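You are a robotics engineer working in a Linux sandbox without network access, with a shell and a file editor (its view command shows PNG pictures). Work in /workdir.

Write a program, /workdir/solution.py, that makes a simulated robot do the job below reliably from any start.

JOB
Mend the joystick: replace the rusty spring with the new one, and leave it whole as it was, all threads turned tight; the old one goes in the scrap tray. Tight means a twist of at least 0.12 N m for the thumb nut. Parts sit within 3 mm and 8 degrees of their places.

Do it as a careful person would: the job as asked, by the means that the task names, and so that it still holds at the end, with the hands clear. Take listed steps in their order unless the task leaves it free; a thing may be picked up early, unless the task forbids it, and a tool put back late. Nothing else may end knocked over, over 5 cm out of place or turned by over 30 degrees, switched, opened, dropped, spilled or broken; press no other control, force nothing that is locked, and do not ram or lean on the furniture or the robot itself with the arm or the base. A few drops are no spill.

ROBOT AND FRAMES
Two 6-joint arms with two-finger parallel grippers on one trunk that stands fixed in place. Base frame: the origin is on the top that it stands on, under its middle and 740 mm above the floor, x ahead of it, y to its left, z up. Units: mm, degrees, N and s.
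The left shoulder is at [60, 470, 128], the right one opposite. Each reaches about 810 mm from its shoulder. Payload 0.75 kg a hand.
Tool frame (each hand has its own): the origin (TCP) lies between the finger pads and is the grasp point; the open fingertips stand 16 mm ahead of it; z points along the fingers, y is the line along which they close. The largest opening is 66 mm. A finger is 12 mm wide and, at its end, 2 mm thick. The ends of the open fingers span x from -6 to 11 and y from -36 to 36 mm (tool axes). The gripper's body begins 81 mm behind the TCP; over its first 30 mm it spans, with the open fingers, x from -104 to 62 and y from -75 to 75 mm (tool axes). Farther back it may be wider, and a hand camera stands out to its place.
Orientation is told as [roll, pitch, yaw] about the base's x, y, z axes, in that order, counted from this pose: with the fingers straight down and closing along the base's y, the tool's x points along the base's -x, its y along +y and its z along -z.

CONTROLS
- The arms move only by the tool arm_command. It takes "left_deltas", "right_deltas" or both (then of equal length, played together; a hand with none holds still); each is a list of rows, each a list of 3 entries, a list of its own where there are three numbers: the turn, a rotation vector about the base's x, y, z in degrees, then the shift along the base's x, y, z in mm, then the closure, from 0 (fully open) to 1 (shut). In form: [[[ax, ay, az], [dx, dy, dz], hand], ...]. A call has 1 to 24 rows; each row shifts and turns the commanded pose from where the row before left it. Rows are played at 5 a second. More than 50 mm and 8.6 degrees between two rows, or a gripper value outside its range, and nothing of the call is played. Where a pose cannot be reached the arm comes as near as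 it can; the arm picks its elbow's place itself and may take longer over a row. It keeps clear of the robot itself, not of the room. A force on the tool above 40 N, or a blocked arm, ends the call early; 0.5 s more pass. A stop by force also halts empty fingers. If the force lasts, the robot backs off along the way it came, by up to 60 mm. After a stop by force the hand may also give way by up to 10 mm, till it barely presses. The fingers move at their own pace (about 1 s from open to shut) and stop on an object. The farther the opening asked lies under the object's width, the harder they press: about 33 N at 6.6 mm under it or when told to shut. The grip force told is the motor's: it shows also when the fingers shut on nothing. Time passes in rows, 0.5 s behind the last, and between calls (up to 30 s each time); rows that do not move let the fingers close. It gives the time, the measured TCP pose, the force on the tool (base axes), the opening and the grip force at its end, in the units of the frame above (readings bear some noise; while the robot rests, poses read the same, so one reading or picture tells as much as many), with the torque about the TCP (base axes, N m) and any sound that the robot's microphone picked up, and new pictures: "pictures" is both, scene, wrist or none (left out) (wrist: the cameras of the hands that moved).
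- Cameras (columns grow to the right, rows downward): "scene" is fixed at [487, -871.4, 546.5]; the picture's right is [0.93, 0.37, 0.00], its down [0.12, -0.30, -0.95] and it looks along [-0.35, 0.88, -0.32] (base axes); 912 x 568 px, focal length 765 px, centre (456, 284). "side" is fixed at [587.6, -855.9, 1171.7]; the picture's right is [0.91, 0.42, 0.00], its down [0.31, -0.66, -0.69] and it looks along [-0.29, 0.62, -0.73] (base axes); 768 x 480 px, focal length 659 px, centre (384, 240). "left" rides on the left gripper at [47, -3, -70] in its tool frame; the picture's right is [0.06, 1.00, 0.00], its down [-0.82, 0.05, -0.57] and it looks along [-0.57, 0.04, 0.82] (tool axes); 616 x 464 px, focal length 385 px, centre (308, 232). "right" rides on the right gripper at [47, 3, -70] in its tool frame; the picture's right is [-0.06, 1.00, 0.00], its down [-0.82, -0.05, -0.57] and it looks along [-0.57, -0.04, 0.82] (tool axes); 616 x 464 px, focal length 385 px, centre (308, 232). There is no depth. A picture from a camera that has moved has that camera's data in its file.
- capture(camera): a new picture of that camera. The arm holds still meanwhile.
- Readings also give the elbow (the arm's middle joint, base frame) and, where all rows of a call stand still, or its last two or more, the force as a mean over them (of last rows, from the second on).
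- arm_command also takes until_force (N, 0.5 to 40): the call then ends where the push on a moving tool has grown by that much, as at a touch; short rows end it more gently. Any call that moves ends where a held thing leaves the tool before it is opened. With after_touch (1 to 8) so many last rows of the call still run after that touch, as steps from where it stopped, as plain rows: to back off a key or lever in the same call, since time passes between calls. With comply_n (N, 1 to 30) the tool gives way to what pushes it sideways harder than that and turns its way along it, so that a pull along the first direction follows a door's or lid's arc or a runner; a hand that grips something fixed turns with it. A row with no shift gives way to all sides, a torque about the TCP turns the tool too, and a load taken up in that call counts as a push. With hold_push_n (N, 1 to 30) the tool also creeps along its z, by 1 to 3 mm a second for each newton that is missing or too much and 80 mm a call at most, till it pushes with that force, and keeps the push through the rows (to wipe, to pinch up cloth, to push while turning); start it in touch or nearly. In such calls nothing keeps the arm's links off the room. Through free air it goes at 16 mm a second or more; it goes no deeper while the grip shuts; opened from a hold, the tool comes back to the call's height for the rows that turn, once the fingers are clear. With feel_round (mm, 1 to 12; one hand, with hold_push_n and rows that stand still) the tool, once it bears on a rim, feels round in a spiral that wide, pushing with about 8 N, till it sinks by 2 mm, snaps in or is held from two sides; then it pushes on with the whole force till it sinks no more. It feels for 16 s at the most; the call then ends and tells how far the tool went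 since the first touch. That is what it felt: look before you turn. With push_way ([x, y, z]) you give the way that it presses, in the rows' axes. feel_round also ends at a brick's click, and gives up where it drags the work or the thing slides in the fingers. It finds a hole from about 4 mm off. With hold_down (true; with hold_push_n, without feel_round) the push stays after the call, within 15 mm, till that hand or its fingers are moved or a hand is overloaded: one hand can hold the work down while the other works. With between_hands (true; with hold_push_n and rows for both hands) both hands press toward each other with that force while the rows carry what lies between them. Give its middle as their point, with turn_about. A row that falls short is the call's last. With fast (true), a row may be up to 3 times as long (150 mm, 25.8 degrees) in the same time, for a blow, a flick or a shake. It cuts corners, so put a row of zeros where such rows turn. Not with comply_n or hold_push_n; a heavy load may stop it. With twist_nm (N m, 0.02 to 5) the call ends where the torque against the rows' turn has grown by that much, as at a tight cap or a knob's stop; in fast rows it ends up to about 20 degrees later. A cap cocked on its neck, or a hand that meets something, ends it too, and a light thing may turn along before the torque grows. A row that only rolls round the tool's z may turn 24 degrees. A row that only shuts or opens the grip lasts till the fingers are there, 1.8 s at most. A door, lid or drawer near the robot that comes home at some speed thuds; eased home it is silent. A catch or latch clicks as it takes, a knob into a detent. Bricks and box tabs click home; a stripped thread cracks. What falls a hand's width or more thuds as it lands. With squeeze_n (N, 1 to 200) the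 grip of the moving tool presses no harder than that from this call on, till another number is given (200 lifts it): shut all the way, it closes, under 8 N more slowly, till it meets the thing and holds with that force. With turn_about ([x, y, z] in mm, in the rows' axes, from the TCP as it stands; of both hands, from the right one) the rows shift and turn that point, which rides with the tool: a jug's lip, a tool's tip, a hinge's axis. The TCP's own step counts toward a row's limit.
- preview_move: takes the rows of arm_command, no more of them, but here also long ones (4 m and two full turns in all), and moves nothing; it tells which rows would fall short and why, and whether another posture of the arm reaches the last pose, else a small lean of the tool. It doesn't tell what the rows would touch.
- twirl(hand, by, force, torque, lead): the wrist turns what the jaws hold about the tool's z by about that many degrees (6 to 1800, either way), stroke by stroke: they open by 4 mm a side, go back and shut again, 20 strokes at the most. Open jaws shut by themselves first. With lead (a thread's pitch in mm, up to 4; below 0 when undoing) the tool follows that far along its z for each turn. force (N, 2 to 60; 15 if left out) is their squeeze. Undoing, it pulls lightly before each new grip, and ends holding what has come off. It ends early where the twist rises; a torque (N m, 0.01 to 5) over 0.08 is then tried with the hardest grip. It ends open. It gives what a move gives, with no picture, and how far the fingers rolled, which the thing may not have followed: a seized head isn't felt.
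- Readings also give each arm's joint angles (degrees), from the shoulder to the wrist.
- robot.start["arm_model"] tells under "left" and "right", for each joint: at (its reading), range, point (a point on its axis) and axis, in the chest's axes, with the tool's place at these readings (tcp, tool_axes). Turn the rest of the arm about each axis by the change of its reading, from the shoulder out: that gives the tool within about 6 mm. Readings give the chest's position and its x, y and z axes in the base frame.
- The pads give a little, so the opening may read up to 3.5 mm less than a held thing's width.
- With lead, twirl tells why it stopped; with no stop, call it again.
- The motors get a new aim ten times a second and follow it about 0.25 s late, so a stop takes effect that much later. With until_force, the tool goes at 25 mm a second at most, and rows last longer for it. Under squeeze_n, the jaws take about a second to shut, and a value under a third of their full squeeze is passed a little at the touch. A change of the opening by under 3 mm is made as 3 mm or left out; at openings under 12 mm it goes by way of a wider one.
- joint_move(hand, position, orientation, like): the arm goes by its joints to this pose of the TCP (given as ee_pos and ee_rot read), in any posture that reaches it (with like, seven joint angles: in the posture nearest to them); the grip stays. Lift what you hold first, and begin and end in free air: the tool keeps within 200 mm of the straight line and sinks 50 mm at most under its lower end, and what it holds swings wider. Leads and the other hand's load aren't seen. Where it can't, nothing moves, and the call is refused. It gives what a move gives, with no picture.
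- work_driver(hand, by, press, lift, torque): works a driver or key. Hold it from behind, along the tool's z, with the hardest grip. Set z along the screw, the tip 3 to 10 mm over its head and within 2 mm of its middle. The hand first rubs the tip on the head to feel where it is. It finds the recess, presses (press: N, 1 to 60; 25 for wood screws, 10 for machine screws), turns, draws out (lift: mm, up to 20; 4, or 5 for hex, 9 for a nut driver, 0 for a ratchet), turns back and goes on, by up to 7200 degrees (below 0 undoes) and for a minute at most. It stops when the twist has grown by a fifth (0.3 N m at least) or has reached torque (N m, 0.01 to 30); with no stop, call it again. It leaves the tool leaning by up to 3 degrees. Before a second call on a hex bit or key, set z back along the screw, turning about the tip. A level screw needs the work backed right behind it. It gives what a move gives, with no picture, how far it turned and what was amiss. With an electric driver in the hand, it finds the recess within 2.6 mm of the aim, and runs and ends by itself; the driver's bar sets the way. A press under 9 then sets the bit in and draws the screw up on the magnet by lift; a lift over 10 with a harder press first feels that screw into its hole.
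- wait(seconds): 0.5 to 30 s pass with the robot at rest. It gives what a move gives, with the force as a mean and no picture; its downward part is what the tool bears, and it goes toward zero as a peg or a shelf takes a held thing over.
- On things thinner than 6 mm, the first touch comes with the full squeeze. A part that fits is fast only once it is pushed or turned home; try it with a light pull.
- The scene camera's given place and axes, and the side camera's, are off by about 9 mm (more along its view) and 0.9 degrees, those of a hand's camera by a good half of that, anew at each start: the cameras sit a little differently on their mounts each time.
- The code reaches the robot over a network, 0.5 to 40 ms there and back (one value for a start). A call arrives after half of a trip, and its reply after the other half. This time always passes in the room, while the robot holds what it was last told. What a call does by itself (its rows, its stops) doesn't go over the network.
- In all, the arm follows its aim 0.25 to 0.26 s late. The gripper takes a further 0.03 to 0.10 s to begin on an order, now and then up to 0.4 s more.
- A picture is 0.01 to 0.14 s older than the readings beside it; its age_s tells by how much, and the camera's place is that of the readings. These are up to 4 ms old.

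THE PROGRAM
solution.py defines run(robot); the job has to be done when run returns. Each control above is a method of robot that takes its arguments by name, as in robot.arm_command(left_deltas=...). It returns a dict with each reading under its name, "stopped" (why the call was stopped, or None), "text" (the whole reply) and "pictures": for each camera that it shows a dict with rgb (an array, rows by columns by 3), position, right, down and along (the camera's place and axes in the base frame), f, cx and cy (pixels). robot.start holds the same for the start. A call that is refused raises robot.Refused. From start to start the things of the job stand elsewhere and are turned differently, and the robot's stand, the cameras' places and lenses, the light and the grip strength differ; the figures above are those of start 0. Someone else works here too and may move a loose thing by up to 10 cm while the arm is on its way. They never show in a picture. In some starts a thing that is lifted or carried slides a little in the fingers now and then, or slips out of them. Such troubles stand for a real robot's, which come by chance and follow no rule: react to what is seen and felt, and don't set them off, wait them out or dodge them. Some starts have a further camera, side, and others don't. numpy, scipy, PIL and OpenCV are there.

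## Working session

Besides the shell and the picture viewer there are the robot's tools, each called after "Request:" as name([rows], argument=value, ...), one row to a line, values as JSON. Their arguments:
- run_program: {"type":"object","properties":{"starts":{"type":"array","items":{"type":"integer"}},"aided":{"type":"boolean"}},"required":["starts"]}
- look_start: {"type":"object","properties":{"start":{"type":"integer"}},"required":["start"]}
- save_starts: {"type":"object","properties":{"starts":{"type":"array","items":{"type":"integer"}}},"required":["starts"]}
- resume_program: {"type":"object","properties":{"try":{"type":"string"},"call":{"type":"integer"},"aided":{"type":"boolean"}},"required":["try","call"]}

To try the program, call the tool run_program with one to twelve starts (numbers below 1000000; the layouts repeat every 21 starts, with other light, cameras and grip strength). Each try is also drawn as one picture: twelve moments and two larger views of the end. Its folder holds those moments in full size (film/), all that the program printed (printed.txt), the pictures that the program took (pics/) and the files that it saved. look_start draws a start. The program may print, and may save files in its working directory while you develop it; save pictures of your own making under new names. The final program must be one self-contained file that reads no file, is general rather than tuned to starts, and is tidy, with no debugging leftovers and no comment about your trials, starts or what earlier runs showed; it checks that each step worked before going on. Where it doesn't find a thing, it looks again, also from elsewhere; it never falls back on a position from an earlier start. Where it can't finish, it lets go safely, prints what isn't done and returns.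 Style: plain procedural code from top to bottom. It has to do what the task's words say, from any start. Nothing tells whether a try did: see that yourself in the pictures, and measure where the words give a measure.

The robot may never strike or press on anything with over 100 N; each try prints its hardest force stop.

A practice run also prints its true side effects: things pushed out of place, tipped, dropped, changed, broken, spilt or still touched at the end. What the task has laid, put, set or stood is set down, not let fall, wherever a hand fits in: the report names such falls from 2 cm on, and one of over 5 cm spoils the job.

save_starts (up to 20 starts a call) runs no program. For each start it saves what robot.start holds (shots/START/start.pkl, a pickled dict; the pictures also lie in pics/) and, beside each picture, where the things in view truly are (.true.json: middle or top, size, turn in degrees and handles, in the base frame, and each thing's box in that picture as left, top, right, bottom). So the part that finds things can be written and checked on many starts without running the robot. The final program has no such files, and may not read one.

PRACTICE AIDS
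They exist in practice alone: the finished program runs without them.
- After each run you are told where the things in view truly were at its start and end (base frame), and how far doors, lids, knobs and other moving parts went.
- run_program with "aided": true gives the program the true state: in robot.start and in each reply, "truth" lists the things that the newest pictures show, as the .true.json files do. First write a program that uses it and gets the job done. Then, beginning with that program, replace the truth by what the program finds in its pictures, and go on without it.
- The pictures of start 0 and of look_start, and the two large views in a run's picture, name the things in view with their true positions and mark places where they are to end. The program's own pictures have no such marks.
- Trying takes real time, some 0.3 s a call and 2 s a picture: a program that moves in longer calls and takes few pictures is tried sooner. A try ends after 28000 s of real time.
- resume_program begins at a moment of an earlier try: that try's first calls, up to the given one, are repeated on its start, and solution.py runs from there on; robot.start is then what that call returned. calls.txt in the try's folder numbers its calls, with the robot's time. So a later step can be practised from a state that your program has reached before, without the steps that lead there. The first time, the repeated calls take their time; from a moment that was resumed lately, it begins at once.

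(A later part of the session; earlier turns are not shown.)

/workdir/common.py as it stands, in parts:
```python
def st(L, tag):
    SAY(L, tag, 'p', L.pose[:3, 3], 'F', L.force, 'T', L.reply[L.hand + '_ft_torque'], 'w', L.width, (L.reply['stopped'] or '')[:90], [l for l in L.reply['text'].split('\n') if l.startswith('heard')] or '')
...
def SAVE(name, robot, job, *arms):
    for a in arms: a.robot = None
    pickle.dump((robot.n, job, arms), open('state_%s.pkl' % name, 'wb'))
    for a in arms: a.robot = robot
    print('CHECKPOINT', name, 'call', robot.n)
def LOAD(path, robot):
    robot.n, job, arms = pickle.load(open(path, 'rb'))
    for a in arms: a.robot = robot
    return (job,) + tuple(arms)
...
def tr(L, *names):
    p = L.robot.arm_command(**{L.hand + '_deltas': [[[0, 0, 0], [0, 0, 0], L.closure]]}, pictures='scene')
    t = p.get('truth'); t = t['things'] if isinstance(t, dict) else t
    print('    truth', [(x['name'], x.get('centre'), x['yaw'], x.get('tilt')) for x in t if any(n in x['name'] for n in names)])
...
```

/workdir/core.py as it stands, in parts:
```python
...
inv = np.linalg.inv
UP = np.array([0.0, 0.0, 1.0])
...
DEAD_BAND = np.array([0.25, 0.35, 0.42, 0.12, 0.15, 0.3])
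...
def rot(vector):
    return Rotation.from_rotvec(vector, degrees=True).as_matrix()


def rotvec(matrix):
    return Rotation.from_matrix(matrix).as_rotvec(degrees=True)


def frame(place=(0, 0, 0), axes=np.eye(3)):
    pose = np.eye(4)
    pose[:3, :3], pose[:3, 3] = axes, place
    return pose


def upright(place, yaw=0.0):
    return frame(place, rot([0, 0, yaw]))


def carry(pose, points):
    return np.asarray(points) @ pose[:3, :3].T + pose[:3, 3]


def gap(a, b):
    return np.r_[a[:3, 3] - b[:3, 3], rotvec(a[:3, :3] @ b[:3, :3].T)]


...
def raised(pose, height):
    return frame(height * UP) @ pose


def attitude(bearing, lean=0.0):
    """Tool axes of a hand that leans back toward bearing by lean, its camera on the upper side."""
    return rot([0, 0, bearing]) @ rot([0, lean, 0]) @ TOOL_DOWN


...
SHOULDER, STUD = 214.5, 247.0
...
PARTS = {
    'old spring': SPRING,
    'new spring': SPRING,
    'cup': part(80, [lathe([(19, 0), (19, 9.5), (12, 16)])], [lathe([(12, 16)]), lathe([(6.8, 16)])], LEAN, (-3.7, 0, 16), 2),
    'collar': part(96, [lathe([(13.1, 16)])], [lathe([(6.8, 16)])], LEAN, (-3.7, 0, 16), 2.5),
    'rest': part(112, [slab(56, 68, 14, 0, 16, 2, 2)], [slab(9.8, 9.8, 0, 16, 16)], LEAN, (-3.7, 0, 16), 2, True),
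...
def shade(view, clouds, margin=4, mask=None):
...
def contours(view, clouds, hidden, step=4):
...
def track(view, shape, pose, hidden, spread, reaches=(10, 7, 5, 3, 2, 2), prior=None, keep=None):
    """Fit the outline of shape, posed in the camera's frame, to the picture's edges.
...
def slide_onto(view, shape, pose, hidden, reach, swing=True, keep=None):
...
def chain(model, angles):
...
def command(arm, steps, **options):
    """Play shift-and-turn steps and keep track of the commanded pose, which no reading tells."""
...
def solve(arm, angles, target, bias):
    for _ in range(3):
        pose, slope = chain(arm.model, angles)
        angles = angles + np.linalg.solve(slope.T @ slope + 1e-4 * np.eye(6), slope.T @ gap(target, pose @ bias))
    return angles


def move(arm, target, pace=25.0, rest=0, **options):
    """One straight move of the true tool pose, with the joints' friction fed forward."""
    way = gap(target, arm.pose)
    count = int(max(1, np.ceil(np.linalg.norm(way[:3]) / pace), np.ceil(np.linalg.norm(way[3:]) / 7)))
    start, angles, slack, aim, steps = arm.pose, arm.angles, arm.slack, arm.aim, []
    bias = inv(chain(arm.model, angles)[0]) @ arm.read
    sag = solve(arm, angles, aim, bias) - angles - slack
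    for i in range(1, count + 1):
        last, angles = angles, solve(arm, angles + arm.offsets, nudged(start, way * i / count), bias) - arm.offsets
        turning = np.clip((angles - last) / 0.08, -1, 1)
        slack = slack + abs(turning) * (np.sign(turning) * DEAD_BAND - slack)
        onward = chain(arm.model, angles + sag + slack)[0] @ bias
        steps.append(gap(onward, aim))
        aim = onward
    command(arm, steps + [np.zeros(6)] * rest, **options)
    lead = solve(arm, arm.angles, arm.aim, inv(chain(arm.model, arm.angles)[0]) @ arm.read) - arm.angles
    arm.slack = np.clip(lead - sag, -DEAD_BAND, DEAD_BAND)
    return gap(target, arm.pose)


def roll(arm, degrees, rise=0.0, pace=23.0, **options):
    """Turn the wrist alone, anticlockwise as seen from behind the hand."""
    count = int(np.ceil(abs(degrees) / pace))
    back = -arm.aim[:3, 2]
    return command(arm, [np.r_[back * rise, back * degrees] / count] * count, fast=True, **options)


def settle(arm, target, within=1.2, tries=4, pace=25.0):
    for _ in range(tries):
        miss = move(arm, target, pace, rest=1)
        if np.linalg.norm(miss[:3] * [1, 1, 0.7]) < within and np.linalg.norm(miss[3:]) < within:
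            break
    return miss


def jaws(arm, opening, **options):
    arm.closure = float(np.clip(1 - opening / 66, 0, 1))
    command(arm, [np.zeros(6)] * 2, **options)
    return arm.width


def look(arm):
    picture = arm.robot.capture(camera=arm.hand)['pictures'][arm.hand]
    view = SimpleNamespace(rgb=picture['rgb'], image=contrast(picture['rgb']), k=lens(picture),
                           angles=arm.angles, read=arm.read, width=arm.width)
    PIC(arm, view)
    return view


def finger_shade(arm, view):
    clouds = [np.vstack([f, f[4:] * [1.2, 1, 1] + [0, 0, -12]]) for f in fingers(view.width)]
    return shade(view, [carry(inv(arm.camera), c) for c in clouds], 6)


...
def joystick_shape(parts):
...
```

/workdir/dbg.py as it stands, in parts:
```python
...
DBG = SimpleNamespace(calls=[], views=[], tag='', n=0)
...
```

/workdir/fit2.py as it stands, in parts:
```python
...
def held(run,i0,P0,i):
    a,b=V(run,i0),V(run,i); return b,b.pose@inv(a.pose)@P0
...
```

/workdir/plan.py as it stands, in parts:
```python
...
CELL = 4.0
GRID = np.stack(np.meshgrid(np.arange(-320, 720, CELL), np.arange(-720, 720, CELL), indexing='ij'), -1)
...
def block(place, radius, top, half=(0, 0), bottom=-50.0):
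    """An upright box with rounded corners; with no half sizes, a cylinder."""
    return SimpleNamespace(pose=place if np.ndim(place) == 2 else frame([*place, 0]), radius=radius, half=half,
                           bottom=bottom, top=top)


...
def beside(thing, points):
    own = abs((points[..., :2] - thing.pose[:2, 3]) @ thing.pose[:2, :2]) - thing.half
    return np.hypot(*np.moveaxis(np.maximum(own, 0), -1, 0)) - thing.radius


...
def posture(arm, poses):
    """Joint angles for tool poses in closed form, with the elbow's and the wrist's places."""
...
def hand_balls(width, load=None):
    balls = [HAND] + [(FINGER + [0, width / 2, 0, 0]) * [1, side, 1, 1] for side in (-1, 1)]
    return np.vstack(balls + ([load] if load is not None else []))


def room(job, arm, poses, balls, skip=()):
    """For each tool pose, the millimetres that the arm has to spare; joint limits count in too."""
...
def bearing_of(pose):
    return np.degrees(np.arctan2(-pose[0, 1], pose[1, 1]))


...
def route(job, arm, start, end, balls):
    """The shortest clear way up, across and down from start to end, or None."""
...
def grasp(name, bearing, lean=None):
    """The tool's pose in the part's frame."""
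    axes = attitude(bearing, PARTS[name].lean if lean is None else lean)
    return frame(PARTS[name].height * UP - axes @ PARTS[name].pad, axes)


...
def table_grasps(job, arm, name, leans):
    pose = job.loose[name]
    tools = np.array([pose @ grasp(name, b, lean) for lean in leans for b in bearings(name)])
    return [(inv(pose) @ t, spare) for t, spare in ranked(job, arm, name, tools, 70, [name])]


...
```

```bash
cd /workdir && cat plan.py && cat dbg.py common.py body.py mk.sh lay.py tmp/p2.py
```

```text
# ---------------------------------------------------------------- room to move

CELL = 4.0
GRID = np.stack(np.meshgrid(np.arange(-320, 720, CELL), np.arange(-720, 720, CELL), indexing='ij'), -1)
HAND = np.array([(-3, y, -93, 26) for y in (-55, -18, 18, 55)] +
                [(50, 0, -84, 14), (-95, 0, -120, 32), (-55, 0, -128, 24), (-10, 0, -125, 30), (0, 0, -162, 32)], float)
FINGER = np.array([(2, 2, 12, 6), (1, 4, 0, 9), (0, 8, -18, 15), (0, 14, -42, 22), (0, 14, -66, 22)], float)


def block(place, radius, top, half=(0, 0), bottom=-50.0):
    """An upright box with rounded corners; with no half sizes, a cylinder."""
    return SimpleNamespace(pose=place if np.ndim(place) == 2 else frame([*place, 0]), radius=radius, half=half,
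                           bottom=bottom, top=top)


def robot_blocks():
    blocks = [block((0, 0), 50, 60), block((-3, 0), 40, 100)]
    blocks += [block((24 - 0.32 * z, 0), 28, z + 30, bottom=z - 30) for z in range(130, 560, 60)]
    for y in (470, -470):
        blocks += [block((60, y), 108, 15), block((60, y), 75, 85), block((60, y), 55, 165),
                   block((-70, y), 10, 55, (65, 45))]
    return blocks


def block_around(pose, points):
    half = abs(points[:, :2]).max(0)
    radius = min(half) if np.ptp(half) < 1 else 8.0
    return block(pose, radius, carry(pose, points)[:, 2].max(), half - radius)


def known_blocks(job, skip=()):
    blocks = robot_blocks() + [block(job.joystick, 8, 45, (77, 67))]
    if 'stick' not in skip:
        blocks.append(block(job.joystick, 10, 255))
        blocks += [block_around(raised(job.joystick, PARTS[n].seat), PARTS[n].hull) for n in job.stacked]
    if job.tray is not None and 'tray' not in skip:
        blocks.append(block(job.tray, 8, 26, (57, 47)))
    return blocks + [block_around(pose, PARTS[n].hull) for n, pose in job.loose.items() if n not in skip]


def beside(thing, points):
    own = abs((points[..., :2] - thing.pose[:2, 3]) @ thing.pose[:2, :2]) - thing.half
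    return np.hypot(*np.moveaxis(np.maximum(own, 0), -1, 0)) - thing.radius


def cells(points):
    index = np.round((points[..., :2] - GRID[0, 0]) / CELL).astype(int)
    return tuple(np.moveaxis(np.clip(index, 0, np.array(GRID.shape[:2]) - 1), -1, 0))


def distance(job, points, skip=()):
    z, at = points[..., 2], cells(points)
    best = np.min([np.hypot(away[at], np.maximum(z - top, 0)) for away, top in job.clutter], 0)
    for thing in known_blocks(job, skip):
        above = np.maximum(np.maximum(z - thing.top, thing.bottom - z), 0)
        best = np.minimum(best, np.hypot(np.maximum(beside(thing, points), 0), above))
    return best


def posture(arm, poses):
    """Joint angles for tool poses in closed form, with the elbow's and the wrist's places."""
    model = arm.model
    shoulder, elbow, wrist = (np.array(model['point'][j]) + 128 * UP for j in (1, 3, 5))
    upper, fore = np.linalg.norm(elbow - shoulder), np.linalg.norm(wrist - elbow)
    ahead = np.cross(model['axis'][1], UP)
    rise = [np.arctan2(v[2], v @ ahead) for v in (elbow - shoulder, wrist - elbow)]
    wrist = poses[..., :3, 3] - poses[..., :3, 2] * np.linalg.norm(wrist - 128 * UP - model['tcp'])
    x, y, z = np.moveaxis(wrist - shoulder, -1, 0)
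    span, heading = np.sqrt(x * x + y * y + z * z), np.arctan2(y, x)
    corner = lambda a, b: np.arccos(np.clip((a * a + span * span - b * b) / (2 * a * span), -1, 1))
    first, second = np.arcsin(z / span) + corner(upper, fore), np.arcsin(z / span) - corner(fore, upper)
    toward = lambda slope: np.stack([np.cos(heading) * np.cos(slope), np.sin(heading) * np.cos(slope), np.sin(slope)], -1)
    along, under = toward(second), toward(second - np.pi / 2)
    tool = [poses[..., :3, i] for i in range(3)]
    dot = lambda a, b: (a * b).sum(-1)
    angles = np.degrees(np.stack([
        heading, rise[0] - first, first - second - rise[0] + rise[1],
        np.arctan2(dot(tool[2], np.cross(along, under)), dot(tool[2], under)),
        np.arccos(np.clip(dot(tool[2], along), -1, 1)),
        np.arctan2(dot(along, tool[1]), -dot(along, tool[0]))], -1))
    angles[..., 1:3] += [model['at'][1], model['at'][3]]
    angles[..., [0, 3, 5]] *= np.sign(model['axis'][0][2])
    return angles - arm.offsets, shoulder + upper * toward(first), wrist


def hand_balls(width, load=None):
    balls = [HAND] + [(FINGER + [0, width / 2, 0, 0]) * [1, side, 1, 1] for side in (-1, 1)]
    return np.vstack(balls + ([load] if load is not None else []))


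def room(job, arm, poses, balls, skip=()):
    """For each tool pose, the millimetres that the arm has to spare; joint limits count in too."""
    angles, elbow, wrist = posture(arm, poses)
    low, high = np.array([-170, -100, 30, -165, 12, -174]), np.array([170, 68, 157, 165, 125, 174])
    spare = 6 * np.minimum(angles - low, high - angles).min(-1)
    points = np.einsum('...ij,kj->...ki', poses[..., :3, :3], balls[:, :3]) + poses[..., None, :3, 3]
    forearm = wrist[..., None, :] + (elbow - wrist)[..., None, :] * np.linspace(0, 0.8, 6)[:, None]
    spare = np.minimum(spare, (distance(job, points, skip) - balls[:, 3]).min(-1))
    return np.minimum(spare, distance(job, forearm).min(-1) - 34)


def column(pose, rise, count=5):
    return np.stack([raised(pose, h) for h in np.linspace(0, rise, count)], -3)


def bearing_of(pose):
    return np.degrees(np.arctan2(-pose[0, 1], pose[1, 1]))


def line(start, end, pace=25.0, swing=None):
    """Poses along a straight line, the tool swinging about the vertical by swing on the way."""
    swing = (bearing_of(end) - bearing_of(start) + 180) % 360 - 180 if swing is None else swing
    tilt, shift = rotvec(rot(-swing * UP) @ end[:3, :3] @ start[:3, :3].T), end[:3, 3] - start[:3, 3]
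    count = int(np.ceil(max(np.linalg.norm(shift) / pace, np.hypot(swing, np.linalg.norm(tilt)) / 7, 1)))
    share = np.arange(1, count + 1)[:, None] / count
    poses = np.tile(np.eye(4), (count, 1, 1))
    poses[:, :3, :3] = rot(share * swing * UP) @ rot(share * tilt) @ start[:3, :3]
    poses[:, :3, 3] = start[:3, 3] + share * shift
    return poses


def route(job, arm, start, end, balls):
    """The shortest clear way up, across and down from start to end, or None."""
    wanted = min(22, room(job, arm, np.array([start, end]), balls).min() - 2)
    turn = (bearing_of(end) - bearing_of(start) + 180) % 360 - 180
    rises = (0, 40, 90, 150, 210, 270, 330)
    best, best_spare = None, 4
    for up, down in sorted(((a, b) for a in rises for b in rises), key=sum):
        a, b = raised(start, up), raised(end, down)
        if max(a[2, 3], b[2, 3]) > max(start[2, 3], end[2, 3], 400):
            continue
        for swing in (turn, turn - np.copysign(360, turn)):
            path = np.concatenate([line(start, a), line(a, b, swing=swing), line(b, end)])
            if abs(np.diff(posture(arm, path)[0], axis=0)).max() > 30:
                continue
            spare = room(job, arm, path, balls).min()
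            if spare >= wanted > 0:
                return path
            if spare > best_spare:
                best, best_spare = path, spare
    return best


def grasp(name, bearing, lean=None):
    """The tool's pose in the part's frame."""
    axes = attitude(bearing, PARTS[name].lean if lean is None else lean)
    return frame(PARTS[name].height * UP - axes @ PARTS[name].pad, axes)


def opening(name):
    return min(PARTS[name].width + 22, 66)


def bearings(name, step=15):
    return (90, 270) if PARTS[name].keyed else range(0, 360, step)


def ease(arm, poses):
    """A mild liking for postures near the middle of the joints' ranges."""
    angles = posture(arm, poses)[0]
    return -(abs(angles - [0, 0, 95, 0, 75, 0]) @ [0, 0, 0.03, 0.02, 0.02, 0.008])


def ranked(job, arm, name, tools, rise, skip):
    spare = room(job, arm, column(tools, rise), hand_balls(opening(name)), skip).min(-1)
    merit = np.minimum(spare, 28) + ease(arm, tools)
    return [(tools[i], spare[i]) for i in np.argsort(-merit) if spare[i] > 0]


def stick_grasps(job, arm, name):
    seat = raised(job.joystick, PARTS[name].seat)
    tools = np.array([seat @ grasp(name, b) for b in bearings(name)])
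    return [(inv(seat) @ t, spare) for t, spare in ranked(job, arm, name, tools, STUD + 20 - seat[2, 3], ['stick'])]


def table_grasps(job, arm, name, leans):
    pose = job.loose[name]
    tools = np.array([pose @ grasp(name, b, lean) for lean in leans for b in bearings(name)])
    return [(inv(pose) @ t, spare) for t, spare in ranked(job, arm, name, tools, 70, [name])]


def parking_spots(job, arm, name, hold, keep_clear):
    """Poses on the table for a part held by hold, the roomiest and nearest first."""
    places = np.c_[GRID[::5, ::5].reshape(-1, 2), np.zeros(GRID[::5, ::5, 0].size)]
    radius = np.hypot(*PARTS[name].hull[:, :2].T).max()
    far = np.linalg.norm(places - job.joystick[:3, 3], axis=1)
    spare = distance(job, places) - radius
    for x, y, z, r in keep_clear:
        sideways = np.maximum(np.hypot(places[:, 0] - x, places[:, 1] - y) - radius, 0)
        spare = np.minimum(spare, np.hypot(sideways, max(z - PARTS[name].hull[:, 2].max(), 0)) - r)
    good = (spare > 18) & (far < 420)
    poses = np.array([upright(p, yaw - bearing_of(hold)) for p in places[good] for yaw in range(0, 360, 30)])
    if not len(poses):
        return []
    spare = np.minimum(np.repeat(spare[good], 12), room(job, arm, poses @ hold, hand_balls(opening(name))))
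    merit = np.minimum(spare, 30) + ease(arm, poses @ hold) - 0.01 * np.repeat(far[good], 12)
    return [poses[i] for i in np.argsort(-merit) if spare[i] > 8]

import pickle
np.set_printoptions(linewidth=200, suppress=True, precision=1)
DBG = SimpleNamespace(calls=[], views=[], tag='', n=0)
def LOG(arm, reply):
    DBG.calls.append(dict(hand=arm.hand, tag=DBG.tag, pose=arm.pose, **{k: v for k, v in reply.items() if k not in ('pictures', 'arm_model')}))
def PIC(arm, view):
    DBG.views.append(dict(hand=arm.hand, tag=DBG.tag, rgb=view.rgb, k=view.k, angles=view.angles, read=view.read, width=view.width, pose=arm.pose, camera=arm.camera, call=len(DBG.calls)))
    cv2.imwrite('v%03d.png' % (len(DBG.views) - 1), view.rgb[:, :, ::-1])
def SAY(arm, *a):
    print('[c%d v%d t%.0f]' % (len(DBG.calls), len(DBG.views) - 1, arm.reply['time_s']), *a)
def DUMP():
    pickle.dump(dict(calls=DBG.calls, views=DBG.views), open('log.pkl', 'wb'))
def TRUTH(arm, *names):
    t = arm.reply.get('truth')
    if t:
        t = t['things'] if isinstance(t, dict) else t
        return [(x['name'], x.get('centre'), x['yaw'], x.get('tilt')) for x in t if any(n in x['name'] for n in names)]

def st(L, tag):
    SAY(L, tag, 'p', L.pose[:3, 3], 'F', L.force, 'T', L.reply[L.hand + '_ft_torque'], 'w', L.width, (L.reply['stopped'] or '')[:90], [l for l in L.reply['text'].split('\n') if l.startswith('heard')] or '')
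def extra(L):
    print('   ', [l for l in L.reply['text'].split('\n') if not l.startswith(('left_', 'right_', 'chest', 'time_s', 'truth', 'left joints'))])
class Counted:
    def __init__(s, robot): s.r = robot; s.n = 0; s.start = robot.start; s.Refused = robot.Refused
    def __getattr__(s, name):
        f = getattr(s.r, name)
        def g(*a, **k):
            r = f(*a, **k); s.n += 1
            return r
        return g
def SAVE(name, robot, job, *arms):
    for a in arms: a.robot = None
    pickle.dump((robot.n, job, arms), open('state_%s.pkl' % name, 'wb'))
    for a in arms: a.robot = robot
    print('CHECKPOINT', name, 'call', robot.n)
def LOAD(path, robot):
    robot.n, job, arms = pickle.load(open(path, 'rb'))
    for a in arms: a.robot = robot
    return (job,) + tuple(arms)
def run(robot):
    try: main(Counted(robot))
    finally: DUMP()
def tr(L, *names):
    p = L.robot.arm_command(**{L.hand + '_deltas': [[[0, 0, 0], [0, 0, 0], L.closure]]}, pictures='scene')
    t = p.get('truth'); t = t['things'] if isinstance(t, dict) else t
    print('    truth', [(x['name'], x.get('centre'), x['yaw'], x.get('tilt')) for x in t if any(n in x['name'] for n in names)])
def calib(robot, J):
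    L = make_arm(robot, 'left')
    job = SimpleNamespace(joystick=J, parts=list(STACK))
    def at(p, b, lean=0): return frame(job.joystick[:3, 3] + p, attitude(b, lean))
    for i, (p, b, l) in enumerate([([0, 0, 320], -60, 0), ([0, 0, 320], 0, 0), ([40, 0, 280], 0, 45), ([0, 0, 320], 70, 0), ([0, 60, 290], 90, 55), ([0, 70, 200], 90, 60), ([0, 60, 300], 90, 50)]):
        move(L, at(p, b, l), rest=3)
        v = look(L)
        if i == 0: print('fingers', find_camera(L, v), gap(L.camera, L.told_camera))
        pose, q, _ = sight_joystick(job, L, v, 50 if i < 3 else 20)
        before = gap(L.pose @ L.camera @ pose @ frame([0, 0, 200]), job.joystick @ frame([0, 0, 200]))
        L.sightings.append((v, pose)); res = calibrate(job, L)
    print(i, 'q %.2f' % q, before, 'offs', L.offsets, 'J', gap(job.joystick, J), 'cam', gap(L.camera, L.finger_camera))
    return L, job, at
def grasp(name, bearing):
    if name in ('spring', 'cup', 'collar', 'rest'):
        R = attitude(bearing, 44)
        return frame(rot([0, 0, bearing]) @ [-1.5, 0, 12 if name == 'spring' else 2] - R @ [-2.6, 0, 17], R)
    return frame([0, 0, dict(grip=53, head=27, nut=19, cap=19)[name]], attitude(bearing))
def overlay(v, shapes):
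    im = cv2.resize(v.rgb[:, :, ::-1], None, fx=2, fy=2, interpolation=cv2.INTER_CUBIC)
    for shape, pose, hidden in shapes:
        for p in contours(v, [carry(pose, c) for c in shape], hidden)[1]: cv2.circle(im, tuple(((p + .5) * 2).astype(int)), 1, (0, 0, 255), -1)
    cv2.imwrite('o%03d.png' % (len(DBG.views) - 1), im)
def see(L, name, pose, spread, reach=0, v=None):
    v = v or look(L); shape = STACK[name][1] + STACK[name][2]; hid = finger_shade(L, v); eye = L.pose @ L.camera
    p0 = inv(eye) @ pose
    p = slide_onto(v, shape, p0, hid, reach) if reach else p0
    p, q, _ = track(v, shape, p, hid, spread, (7, 5, 3, 2, 2), p0)
    overlay(v, [(shape, p, hid)])
    print('  see', name, 'q %.2f' % q, gap(eye @ p, pose))
    return eye @ p, v
def resight(job, L, name=None):
    v = look(L); hid = finger_shade(L, v); eye = L.pose @ L.camera; extra = []
    if name:
        P, _ = see(L, name, L.pose @ L.held, [2, 2, 2, 1, 1, 2], v=v); L.held = inv(L.pose) @ P
        sh = STACK[name][1] + STACK[name][2]
        extra = [(sh, inv(eye) @ P, hid)]
        hid = shade(v, [carry(inv(eye) @ P, np.vstack([c, c * [1, 1, 0]])) for c in sh], 5, hid)
    shape = [c - STUD * UP for c in joystick_shape(job.parts)]
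    p0 = inv(eye) @ raised(job.joystick, STUD)
    p, q, _ = track(v, shape, p0, hid, [4, 4, 1, .15, .15, 2], (7, 5, 3, 2, 2))
    overlay(v, extra + [(shape, p, hid)])
    J = eye @ p
    print('  resight q %.2f' % q, gap(J, raised(job.joystick, STUD)))
    job.joystick = upright([J[0, 3], J[1, 3], 0], np.degrees(np.arctan2(J[1, 0], J[0, 0])))
def pick(L, name, xy, yaw, b):
    P = upright([xy[0], xy[1], 0], yaw); G = grasp(name, b - yaw)
    t = P @ G; jaws(L, 66)
    move(L, frame([t[0, 3], t[1, 3], 290], t[:3, :3])); move(L, raised(t, 50), rest=3)
    P, _ = see(L, name, P, [15, 15, 1, .5, .5, 5 if name in ('rest', 'grip', 'head') else .01], 50)
    P = upright([P[0, 3], P[1, 3], 0], np.degrees(np.arctan2(P[1, 0], P[0, 0])))
    settle(L, raised(P @ G, 20)); print(settle(L, P @ G, pace=6, within=1.5)); jaws(L, 0); st(L, name)
    L.held = inv(L.pose) @ P; L.held[1, 3] = 0
    move(L, raised(L.pose, 20), pace=8, rest=3)
    P, _ = see(L, name, L.pose @ L.held, [2, 2, 1, 1, 1, 3 if name in ('rest', 'grip', 'head') else .01], 15); L.held = inv(L.pose) @ P
    move(L, raised(L.pose, 250), pace=25)
def goal(job, L, name, z, b):
    yaw = b + 90
    P = raised(job.joystick, z)
    if name not in ('rest', 'grip', 'head'):
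        h = inv(L.held)[:3, :3]; P = upright(P[:3, 3], b - np.degrees(np.arctan2(h[1, 1], h[0, 1])) + 90)
    return P @ inv(L.held)
def where(job, L):
    return gap(L.pose @ L.held, job.joystick)
def main(robot):
    job, L = LOAD('/workdir/runs/014_start1/state_bare.pkl', robot)
    resight(job, L)
    for name, xy, yaw, b in [('spring', (303, -20), -90, 10), ('cup', (303, 39), -90, 0), ('collar', (303, 100), -90, -20), ('rest', (91, 249), -90, 0), ('grip', (298, 200), -92, 0), ('head', (280, 291), -90, 0)]:
        pick(L, name, xy, yaw, b)
        g = lambda z: goal(job, L, name, z, 0)
        move(L, g(275)); move(L, g(255), rest=3); resight(job, L, name)
        print(settle(L, g(251), within=0.8), where(job, L))
        SAVE(name, robot, job, L)
        for z in (243, 230, 218, 211):
            move(L, g(z), pace=4, rest=1); st(L, 'z %d %s' % (z, where(job, L)))
        if where(job, L)[2] > 212.5:
            command(L, [np.zeros(6)] * 2, hold_push_n=6, feel_round=3, push_way=[0, 0, -1]); st(L, 'feel %s' % where(job, L)); extra(L)
        look(L)
        z = where(job, L)[2]
        if z > 212.5: return
        while z > STACK[name][0] + 1:
            z = max(z - 25, STACK[name][0] - 1)
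            move(L, g(z), pace=5, rest=1); st(L, 'z %d %s' % (z, where(job, L)))
        jaws(L, 66); job.parts.append(name)
        t = L.pose.copy()
        move(L, raised(t, 20), pace=8); move(L, frame([t[0, 3] + 4, t[1, 3], max(210, t[2, 3] + 40)], t[:3, :3]), rest=3); resight(job, L)
        move(L, frame([t[0, 3] + 4, t[1, 3], 290], t[:3, :3]))
        tr(L, name, 'base')
    SAVE('stacked', robot, job, L)
cat core.py dbg.py common.py body.py > solution.py
import json,glob,pickle,time
exec(open('/workdir/core.py').read()); exec(open('/workdir/plan.py').read())
np.set_printoptions(linewidth=200, suppress=True, precision=1)
LOG=lambda *a:None
def truth(s):
    th={}
    for n in (s%21,s%21+21):
        for f in glob.glob(f'/workdir/shots/{n}/pics/*.true.json'):
            t=json.load(open(f)); t=t['things'] if isinstance(t,dict) else t
            for x in t: th[x['name']]=x
    P=lambda n:upright(th[n]['centre'][:2]+[0],th[n]['yaw'])
    B=s%21 in(0,9)
    J=upright(th['hand rest']['centre'][:2]+[0],th['hand rest']['yaw']) if 'hand rest' in th else upright([150,100,0],90 if B else -90)
    tray=upright([220,400,0],90) if B else upright(J[:3,3]+[-70,-300,0],-90)
    leaf=P('joystick leaflet') if 'joystick leaflet' in th else upright([-150,-100,0],90)
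    return SimpleNamespace(J=J,tray=tray,leaf=leaf,spring=P('new spring'),B=B)
def world(s):
    t=truth(s)
    tall=beside(block(t.leaf,1,1,(215,102)),GRID)<0
    tall|=(GRID[...,0]>355) if t.B else (GRID[...,0]<t.J[0,3]-235)
    away=cv2.distanceTransform((~tall).astype(np.uint8),cv2.DIST_L2,5)*CELL
    return SimpleNamespace(joystick=t.J,tray=t.tray,stacked=['old spring']+ORDER,loose={'new spring':t.spring},clutter=[(away,275)]),tall
exec(open('/workdir/lay.py').read())
ims=[]
for s in range(21):
    t0=time.time()
    job,tall=world(s)
    rb=SimpleNamespace(start=pickle.load(open(f'/workdir/shots/{s}/start.pkl','rb'))); L=make_arm(rb,'left'); R=make_arm(rb,'right')
    im=np.where(tall,150,255).astype(np.uint8)
    for b in known_blocks(job): im[beside(b,GRID)<0]=90
    im=cv2.resize(cv2.cvtColor(im,cv2.COLOR_GRAY2BGR),None,fx=1.6,fy=1.6,interpolation=0)
    P=lambda p:(int((p[1]+720)/2.5),int((p[0]+320)/2.5))
    def mark(pose,tool,r,col):
        cv2.circle(im,P(pose[:2,3]),int(r/2.5),col,1); cv2.line(im,P(pose[:2,3]),P(carry(tool,[-108,0,-98])),col,1)
    g=table_grasps(job,L,'new spring',[LEAN]); keep=[]; msg=''
    if g:
        tool=job.loose['new spring']@g[0][0]; b=hand_balls(52); keep=np.c_[carry(tool,b[:,:3]),b[:,3]]; mark(job.loose['new spring'],tool,15,(255,0,0)); msg+='new %.0f@%.0f '%(g[0][1],bearing_of(tool))
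    else: msg+='new NONE '
    for name in ORDER[::-1]+['old spring']:
        g=stick_grasps(job,L,name)
        if not g: msg+=name+' NOGRASP '; continue
        hold=g[0][0]; top=raised(job.joystick,262)@hold
        msg+='%s %.0f@%.0f'%(name[:4],g[0][1],bearing_of(top)); job.stacked.remove(name)
        if name=='old spring':
            ok=[(room(job,L,column(upright(job.tray[:3,3]+[x,y,4],a)@hold,70),hand_balls(52)).min()) for a in range(0,360,30) for x in(-15,15) for y in(-25,25)]
            msg+=' tray %.0f'%max(ok); break
        for k,p in enumerate(parking_spots(job,L,name,hold,keep)[:30]):
            r=route(job,L,top,raised(p@hold,20),hand_balls(40))
            if r is not None: break
        else: msg+=' NOSPOT '; continue
        msg+='>%d/%.0f '%(k,room(job,L,p@hold,hand_balls(opening(name))))
        job.loose[name]=p; mark(p,p@hold,PARTS[name].width/2,(0,0,255) if PARTS[name].lean else (0,160,0))
    g=table_grasps(job,L,'new spring',[LEAN]); msg+=' new %s'%(g and round(g[0][1]))
    print(s,msg,'%.0fs'%(time.time()-t0))
    im=np.ascontiguousarray(im[60:330,130:530]); cv2.putText(im,str(s),(5,15),0,0.5,(0,0,0)); ims.append(im)
ims+=[ims[0]*0]*4
cv2.imwrite('/workdir/tmp/m.png',np.vstack([np.hstack(ims[i:i+5]) for i in range(0,25,5)]))
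```

```bash
cd /workdir && python - <<'E'
import re
s=open('core.py').read()
old=s[s.index("def move(arm, target"):s.index("def roll(arm")]
new='''def bearing_of(pose):
    return np.degrees(np.arctan2(-pose[0, 1], pose[1, 1]))


def line(start, end, pace=25.0, swing=None):
    """Poses along a straight line, the tool swinging about the vertical by swing on the way."""
    swing = (bearing_of(end) - bearing_of(start) + 180) % 360 - 180 if swing is None else swing
    tilt, shift = rotvec(rot(-swing * UP) @ end[:3, :3] @ start[:3, :3].T), end[:3, 3] - start[:3, 3]
    count = int(np.ceil(max(np.linalg.norm(shift) / pace, np.hypot(swing, np.linalg.norm(tilt)) / 7, 1)))
    share = np.arange(1, count + 1)[:, None] / count
    poses = np.tile(np.eye(4), (count, 1, 1))
    poses[:, :3, :3] = rot(share * swing * UP) @ rot(share * tilt) @ start[:3, :3]
    poses[:, :3, 3] = start[:3, 3] + share * shift
    return poses


def follow(arm, path, rest=0, **options):
    """Take the true tool pose along a path, with the joints' friction fed forward."""
    angles, slack, aim, steps = arm.angles, arm.slack, arm.aim, []
    bias = inv(chain(arm.model, angles)[0]) @ arm.read
    sag = solve(arm, angles, aim, bias) - angles - slack
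    for pose in path:
        last, angles = angles, solve(arm, angles + arm.offsets, pose, bias) - arm.offsets
        turning = np.clip((angles - last) / 0.08, -1, 1)
        slack = slack + abs(turning) * (np.sign(turning) * DEAD_BAND - slack)
        onward = chain(arm.model, angles + sag + slack)[0] @ bias
        steps.append(gap(onward, aim))
        aim = onward
    command(arm, steps + [np.zeros(6)] * rest, **options)
    lead = solve(arm, arm.angles, arm.aim, inv(chain(arm.model, arm.angles)[0]) @ arm.read) - arm.angles
    arm.slack = np.clip(lead - sag, -DEAD_BAND, DEAD_BAND)
    return gap(path[-1], arm.pose)


def move(arm, target, pace=25.0, rest=0, **options):
    return follow(arm, line(arm.pose, target, pace), rest, **options)


'''
s=s.replace(old,new).replace("joystick_shape(job.parts)","joystick_shape(job.stacked)")
open('core.py','w').write(s)
p=open('plan.py').read()
p=p.replace(p[p.index("def bearing_of"):p.index("def route(")],"")
open('plan.py','w').write(p)
E
echo 'cat core.py plan.py dbg.py common.py body.py > solution.py' > mk.sh
cat > body.py <<'E'
def overlay(v, shapes):
    im = cv2.resize(v.rgb[:, :, ::-1], None, fx=2, fy=2, interpolation=cv2.INTER_CUBIC)
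    for shape, pose, hidden in shapes:
        for p in contours(v, [carry(pose, c) for c in shape], hidden)[1]: cv2.circle(im, tuple(((p + .5) * 2).astype(int)), 1, (0, 0, 255), -1)
    cv2.imwrite('o%03d.png' % (len(DBG.views) - 1), im)
def see(L, name, pose, spread, reach=0, v=None):
    v = v or look(L); shape = PARTS[name].shape; hid = finger_shade(L, v); eye = L.pose @ L.camera
    p0 = inv(eye) @ pose
    p = slide_onto(v, shape, p0, hid, reach) if reach else p0
    p, q, _ = track(v, shape, p, hid, spread, (7, 5, 3, 2, 2), p0)
    overlay(v, [(shape, p, hid)])
    print('  see', name, 'q %.2f' % q, gap(eye @ p, pose))
    return eye @ p, v
def resight(job, L, name=None):
    v = look(L); hid = finger_shade(L, v); eye = L.pose @ L.camera; extra = []
    if name:
        P, _ = see(L, name, L.pose @ L.held, [2, 2, 2, 1, 1, 2], v=v); L.held = inv(L.pose) @ P
        extra = [(PARTS[name].shape, inv(eye) @ P, hid)]
        hid = shade(v, [carry(inv(eye) @ P, PARTS[name].hull)], 5, hid)
    shape = [c - STUD * UP for c in joystick_shape(job.stacked)]
    p0 = inv(eye) @ raised(job.joystick, STUD)
    p, q, _ = track(v, shape, p0, hid, [4, 4, 1, .15, .15, 2], (7, 5, 3, 2, 2))
    overlay(v, extra + [(shape, p, hid)])
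    J = eye @ p
    print('  resight q %.2f' % q, gap(J, raised(job.joystick, STUD)))
    job.joystick = upright([J[0, 3], J[1, 3], 0], np.degrees(np.arctan2(J[1, 0], J[0, 0])))
def travel(job, L, target, **o):
    path = route(job, L, L.pose, target, hand_balls(L.width))
    assert path is not None
    return follow(L, path, **o)
def pick(job, L, name, b):
    P = job.loose[name]; G = grasp(name, b - bearing_of(P))
    t = P @ G; jaws(L, 66)
    travel(job, L, raised(t, 50), rest=3)
    P, _ = see(L, name, P, [15, 15, 1, .5, .5, 5 if PARTS[name].keyed else .01], 50)
    P = upright([P[0, 3], P[1, 3], 0], np.degrees(np.arctan2(P[1, 0], P[0, 0])))
    settle(L, raised(P @ G, 20)); print(settle(L, P @ G, pace=6, within=1.5)); jaws(L, 0); st(L, name)
    L.held = inv(L.pose) @ P; L.held[1, 3] = 0
    move(L, raised(L.pose, 20), pace=8, rest=3)
    P, _ = see(L, name, L.pose @ L.held, [2, 2, 1, 1, 1, 3 if PARTS[name].keyed else .01], 15); L.held = inv(L.pose) @ P
    del job.loose[name]
def goal(job, L, name, z, b):
    P = raised(job.joystick, z)
    if not PARTS[name].keyed:
        P = upright(P[:3, 3], b - bearing_of(inv(L.held)))
    return P @ inv(L.held)
def where(job, L):
    return gap(L.pose @ L.held, job.joystick)
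def main(robot):
    job, L = LOAD('/workdir/runs/014_start1/state_bare.pkl', robot)
    job.stacked = []; job.tray = None
    tall = beside(block((500, 100), 1, 1, (110, 220)), GRID) < 0
    job.clutter = [(cv2.distanceTransform((~tall).astype(np.uint8), cv2.DIST_L2, 5) * CELL, 275)]
    job.loose = {n: upright([x, y, 0], a) for n, x, y, a in [('old spring', 303, -20, -90), ('cup', 303, 39, -90), ('collar', 303, 100, -90), ('rest', 91, 249, -90), ('grip', 298, 200, -92), ('head', 280, 291, -90), ('nut', 219, 306, -90), ('cap', 174, 299, -90), ('new spring', 22, 248, 0)]}
    print(bearing_of(job.joystick), bearing_of(L.pose))
    resight(job, L)
    for name, b in [('old spring', 10), ('cup', 0), ('collar', -20), ('rest', 0), ('grip', 0), ('head', 0)]:
        pick(job, L, name, b)
        g = lambda z: goal(job, L, name, z, 0)
        travel(job, L, g(290)); move(L, g(255), rest=3); resight(job, L, name)
        print(settle(L, g(251), within=0.8), where(job, L))
        SAVE(name, robot, job, L)
        for z in (243, 230, 218, 211):
            move(L, g(z), pace=4, rest=1); st(L, 'z %d %s' % (z, where(job, L)))
        if where(job, L)[2] > 212.5:
            command(L, [np.zeros(6)] * 2, hold_push_n=6, feel_round=3, push_way=[0, 0, -1]); st(L, 'feel %s' % where(job, L)); extra(L)
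        look(L)
        z = where(job, L)[2]
        if z > 212.5: return
        while z > PARTS[name].seat + 1:
            z = max(z - 25, PARTS[name].seat - 1)
            move(L, g(z), pace=5, rest=1); st(L, 'z %d %s' % (z, where(job, L)))
        jaws(L, 66); job.stacked.append(name)
        t = L.pose.copy()
        move(L, raised(t, 20), pace=8); move(L, frame([t[0, 3] + 4, t[1, 3], max(210, t[2, 3] + 40)], t[:3, :3]), rest=3); resight(job, L)
        move(L, frame([t[0, 3] + 4, t[1, 3], 290], t[:3, :3]))
        tr(L, name.split()[-1], 'base')
    SAVE('stacked', robot, job, L)
E
python - <<'E'
import sys; sys.path.insert(0,'/workdir')
exec(open('/workdir/core.py').read())
print(bearing_of(upright([0,0,0],-90)), bearing_of(frame([0,0,0],attitude(30,44))))
E
sh mk.sh; cat shots/1/pics/*scene*.true.json | head -c 1500; ls runs
```

```text
-89.99999999999999 29.999999999999996
{"time_s": 0.0, "things": [{"name": "new spring", "centre": [22.0, 248.0, 15.0], "size": [30.0, 30.0, 30.0], "yaw": -38.0, "tilt": 0, "foot_top_z": [0.0, 30.0], "box": [525, 475, 553, 512]}, {"name": "spring cup", "centre": [150.0, 100.0, 88.0], "size": [38.0, 38.0, 16.0], "yaw": -90.0, "tilt": 0, "foot_top_z": [80.0, 96.0], "box": [487, 368, 516, 384]}, {"name": "spacer collar", "centre": [150.0, 100.0, 104.0], "size": [28.0, 28.0, 16.0], "yaw": -90.0, "tilt": 0, "foot_top_z": [96.0, 112.0], "box": [490, 361, 512, 371]}, {"name": "hand rest", "centre": [150.0, 100.0, 120.0], "size": [56.0, 68.0, 16.0], "yaw": -90.0, "tilt": 0, "foot_top_z": [112.0, 128.0], "box": [472, 339, 531, 364]}, {"name": "rubber grip", "centre": [150.0, 100.0, 158.0], "size": [32.0, 40.0, 60.0], "yaw": -90.0, "tilt": 0, "foot_top_z": [128.0, 188.0], "box": [485, 301, 518, 349]}, {"name": "stick head", "centre": [148.0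, 100.0, 204.0], "size": [44.0, 51.0, 32.0], "yaw": -90.0, "tilt": 0, "foot_top_z": [188.0, 220.0], "box": [480, 272, 526, 304]}, {"name": "thumb nut", "centre": [150.0, 100.0, 229.0], "size": [21.0, 21.0, 16.0], "yaw": -90.0, "tilt": 0, "foot_top_z": [221.0, 237.0], "box": [494, 262, 511, 276]}, {"name": "end cap", "centre": [150.0, 100.0, 246.0], "size": [18.0, 18.0, 16.0], "yaw": -90.0, "tilt": 0, "foot_top_z": [238.0, 254.0], "box": [495, 249, 509, 264]}, {"name": "rusty spring", "centre": [150.0, 100.0, 65.0], "size": [30.0, 30.0, 30.0], "yaw": -90.0, "tilt": 0, "foot_top_z": [50.0, 003_start1
004_start1
004_start12
005_start1
005_start12
006_start1
006_start12
007_start1
008_start1
009_start1
010_start1
011_start1
012_start1
013_start1
014_start1
015_start1
```

Request:
resume_program(try="014_start1", call=314, aided=true)

```text
start 1: the program crashed; ended at 438 s after 2 calls; force stops 0; side effects: none; picture: runs/016_start1/film.png
truly, at the start (base frame, mm): new spring middle [22.0, 248.0, 15.0], turned -38.0 degrees; spring cup middle [150.0, 100.0, 88.0], turned -90.0 degrees; spacer collar middle [150.0, 100.0, 104.0], turned -90.0 degrees; hand rest middle [150.0, 100.0, 120.0], turned -90.0 degrees; rubber grip middle [150.0, 100.0, 158.0], turned -90.0 degrees; stick head middle [148.0, 100.0, 204.0], turned -90.0 degrees; thumb nut middle [150.0, 100.0, 229.0], turned -90.0 degrees; end cap middle [150.0, 100.0, 246.0], turned -90.0 degrees; rusty spring middle [150.0, 100.0, 65.0], turned -90.0 degrees; scrap top [80.0, -200.0, 4.0], turned -90.0 degrees; pliers middle [453.0, -443.0, 8.0], turned -75.0 degrees; joystick leaflet middle [484.0, 341.0, 133.0], turned -96.0 degrees; torch middle [600.0, -400.0, 22.0], turned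 -100.0 degrees; joystick base middle [150.0, 100.0, 123.0], turned -90.0 degrees
truly, at the end (base frame, mm): new spring middle [22.0, 248.0, 15.0], turned -38.0 degrees; spring cup middle [306.0, 36.0, 8.0], turned -19.0 degrees; spacer collar middle [308.0, 94.0, 8.0], turned -28.0 degrees; hand rest middle [93.0, 244.0, 8.0], turned -89.0 degrees; rubber grip middle [300.0, 200.0, 30.0], turned -92.0 degrees; stick head middle [285.0, 295.0, 16.0], turned -79.0 degrees; thumb nut middle [219.0, 306.0, 8.0], turned -108.0 degrees; end cap middle [174.0, 299.0, 8.0], turned -90.0 degrees; rusty spring middle [305.0, -24.0, 15.0], turned -29.0 degrees; scrap top [80.0, -200.0, 4.0], turned -90.0 degrees; joystick base middle [152.0, 101.0, 123.0], turned -89.0 degrees; pliers middle [453.0, -443.0, 8.0], turned -75.0 degrees; scrap tray middle [80.0, -200.0, 13.0], turned -90.0 degrees; torch middle [600.0, -400.0, 22.0], turned -100.0 degrees
-88.8240113570368 0.05880080900828494
  resight q 0.56 [ 1.3  3.7  0.7  0.1  0.1 -0.7]
Traceback (most recent call last):
  File "solution.py", line 683, in run
    try: main(Counted(robot))
         ~~~~^^^^^^^^^^^^^^^^
  File "solution.py", line 759, in main
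    pick(job, L, name, b)
    ~~~~^^^^^^^^^^^^^^^^^
  File "solution.py", line 735, in pick
    travel(job, L, raised(t, 50), rest=3)
    ~~~~~~^^^^^^^^^^^^^^^^^^^^^^^^^^^^^^^
  File "solution.py", line 730, in travel
    assert path is not None
           ^^^^^^^^^^^^^^^^
AssertionError
```

```bash
cd /workdir && python - <<'E'
s=open('body.py').read()
s=s.replace("    assert path is not None\n","    if path is None:\n        print('no route', L.pose[:3, 3], target[:3, 3], room(job, L, np.array([L.pose, target]), hand_balls(L.width)), posture(L, np.array([L.pose, target]))[0]); raise SystemError\n")
s=s.replace("block((500, 100), 1, 1, (110, 220))","block(upright((484, 341, 0), -96), 1, 1, (210, 97))")
s=s.replace("('old spring', 303, -20, -90), ('cup', 303, 39, -90), ('collar', 303, 100, -90), ('rest', 91, 249, -90), ('grip', 298, 200, -92), ('head', 280, 291, -90)","('old spring', 303, -24, -90), ('cup', 303, 36, -90), ('collar', 305, 94, -90), ('rest', 91, 244, -89), ('grip', 298, 200, -92), ('head', 283, 295, -79)")
open('body.py','w').write(s)
E
sh mk.sh
```

```text
(no output)
```

Request:
resume_program(try="014_start1", call=314, aided=true)

```text
start 1: the program crashed; ended at 438 s after 2 calls; force stops 0; side effects: none; picture: runs/017_start1/film.png
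truly, at the start (base frame, mm): new spring middle [22.0, 248.0, 15.0], turned -38.0 degrees; spring cup middle [150.0, 100.0, 88.0], turned -90.0 degrees; spacer collar middle [150.0, 100.0, 104.0], turned -90.0 degrees; hand rest middle [150.0, 100.0, 120.0], turned -90.0 degrees; rubber grip middle [150.0, 100.0, 158.0], turned -90.0 degrees; stick head middle [148.0, 100.0, 204.0], turned -90.0 degrees; thumb nut middle [150.0, 100.0, 229.0], turned -90.0 degrees; end cap middle [150.0, 100.0, 246.0], turned -90.0 degrees; rusty spring middle [150.0, 100.0, 65.0], turned -90.0 degrees; scrap top [80.0, -200.0, 4.0], turned -90.0 degrees; pliers middle [453.0, -443.0, 8.0], turned -75.0 degrees; joystick leaflet middle [484.0, 341.0, 133.0], turned -96.0 degrees; torch middle [600.0, -400.0, 22.0], turned -100.0 degrees; joystick base middle [150.0, 100.0, 123.0], turned -90.0 degrees
truly, at the end (base frame, mm): new spring middle [22.0, 248.0, 15.0], turned -38.0 degrees; spring cup middle [306.0, 36.0, 8.0], turned -19.0 degrees; spacer collar middle [308.0, 94.0, 8.0], turned -28.0 degrees; hand rest middle [93.0, 244.0, 8.0], turned -89.0 degrees; rubber grip middle [300.0, 200.0, 30.0], turned -92.0 degrees; stick head middle [285.0, 295.0, 16.0], turned -79.0 degrees; thumb nut middle [219.0, 306.0, 8.0], turned -108.0 degrees; rusty spring middle [305.0, -24.0, 15.0], turned -29.0 degrees; scrap top [80.0, -200.0, 4.0], turned -90.0 degrees; joystick base middle [152.0, 101.0, 123.0], turned -89.0 degrees; pliers middle [453.0, -443.0, 8.0], turned -75.0 degrees; scrap tray middle [80.0, -200.0, 13.0], turned -90.0 degrees; torch middle [600.0, -400.0, 22.0], turned -100.0 degrees
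-88.8240113570368 0.05880080900828494
  resight q 0.56 [ 0.9  3.8  0.9  0.1  0.  -0.6]
no route [158.4 100.8 285.8] [312.6 -22.3  75.2] [  23.8 -110.4] [[ 57.2  15.3  69.5  40.9 113.6  66.7]
 [ 50.3  70.3  11.6  42.8 114.9  71.5]]
Traceback (most recent call last):
  File "solution.py", line 683, in run
    try: main(Counted(robot))
         ~~~~^^^^^^^^^^^^^^^^
  File "solution.py", line 760, in main
    pick(job, L, name, b)
    ~~~~^^^^^^^^^^^^^^^^^
  File "solution.py", line 736, in pick
    travel(job, L, raised(t, 50), rest=3)
    ~~~~~~^^^^^^^^^^^^^^^^^^^^^^^^^^^^^^^
  File "solution.py", line 731, in travel
    print('no route', L.pose[:3, 3], target[:3, 3], room(job, L, np.array([L.pose, target]), hand_balls(L.width)), posture(L, np.array([L.pose, target]))[0]); raise SystemError
                                                                                                                                                               ^^^^^^^^^^^^^^^^^
SystemError
```

```bash
cd /workdir && python - <<'E'
s=open('body.py').read()
s=s.replace("P = job.loose[name]; G = grasp(name, b - bearing_of(P))","P = job.loose[name]; gs = table_grasps(job, L, name, [PARTS[name].lean]); G = gs[0][0] if not PARTS[name].keyed else grasp(name, 90); print('grasp', name, bearing_of(P @ G), gs and gs[0][1])")
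s=s.replace("('old spring', 10), ('cup', 0)","('new spring', 10), ('cup', 0)")
open('body.py','w').write(s)
E
sh mk.sh
```

```text
(no output)
```

Request:
resume_program(try="014_start1", call=314, aided=true)

```text
start 1: the program crashed; ended at 438 s after 2 calls; force stops 0; side effects: none; picture: runs/018_start1/film.png
truly, at the start (base frame, mm): new spring middle [22.0, 248.0, 15.0], turned -38.0 degrees; spring cup middle [150.0, 100.0, 88.0], turned -90.0 degrees; spacer collar middle [150.0, 100.0, 104.0], turned -90.0 degrees; hand rest middle [150.0, 100.0, 120.0], turned -90.0 degrees; rubber grip middle [150.0, 100.0, 158.0], turned -90.0 degrees; stick head middle [148.0, 100.0, 204.0], turned -90.0 degrees; thumb nut middle [150.0, 100.0, 229.0], turned -90.0 degrees; end cap middle [150.0, 100.0, 246.0], turned -90.0 degrees; rusty spring middle [150.0, 100.0, 65.0], turned -90.0 degrees; scrap top [80.0, -200.0, 4.0], turned -90.0 degrees; pliers middle [453.0, -443.0, 8.0], turned -75.0 degrees; joystick leaflet middle [484.0, 341.0, 133.0], turned -96.0 degrees; torch middle [600.0, -400.0, 22.0], turned -100.0 degrees; joystick base middle [150.0, 100.0, 123.0], turned -90.0 degrees
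truly, at the end (base frame, mm): new spring middle [22.0, 248.0, 15.0], turned -38.0 degrees; spring cup middle [306.0, 36.0, 8.0], turned -19.0 degrees; spacer collar middle [308.0, 94.0, 8.0], turned -28.0 degrees; hand rest middle [93.0, 244.0, 8.0], turned -89.0 degrees; rubber grip middle [300.0, 200.0, 30.0], turned -92.0 degrees; stick head middle [285.0, 295.0, 16.0], turned -79.0 degrees; thumb nut middle [219.0, 306.0, 8.0], turned -108.0 degrees; rusty spring middle [305.0, -24.0, 15.0], turned -29.0 degrees; scrap top [80.0, -200.0, 4.0], turned -90.0 degrees; joystick base middle [152.0, 101.0, 123.0], turned -89.0 degrees; pliers middle [453.0, -443.0, 8.0], turned -75.0 degrees; scrap tray middle [80.0, -200.0, 13.0], turned -90.0 degrees; torch middle [600.0, -400.0, 22.0], turned -100.0 degrees
-88.8240113570368 0.05880080900828494
  resight q 0.56 [ 0.9  3.8  0.9  0.1  0.  -0.6]
grasp new spring 180.0 29.554350696297533
no route [158.4 100.8 285.8] [ 12.2 248.   75.2] [23.8 36.9] [[ 57.2  15.3  69.5  40.9 113.6  66.7]
 [130.    2.5 131.4 -32.2  78.5 -36.6]]
Traceback (most recent call last):
  File "solution.py", line 683, in run
    try: main(Counted(robot))
         ~~~~^^^^^^^^^^^^^^^^
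  File "solution.py", line 760, in main
    pick(job, L, name, b)
    ~~~~^^^^^^^^^^^^^^^^^
  File "solution.py", line 736, in pick
    travel(job, L, raised(t, 50), rest=3)
    ~~~~~~^^^^^^^^^^^^^^^^^^^^^^^^^^^^^^^
  File "solution.py", line 731, in travel
    print('no route', L.pose[:3, 3], target[:3, 3], room(job, L, np.array([L.pose, target]), hand_balls(L.width)), posture(L, np.array([L.pose, target]))[0]); raise SystemError
                                                                                                                                                               ^^^^^^^^^^^^^^^^^
SystemError
```

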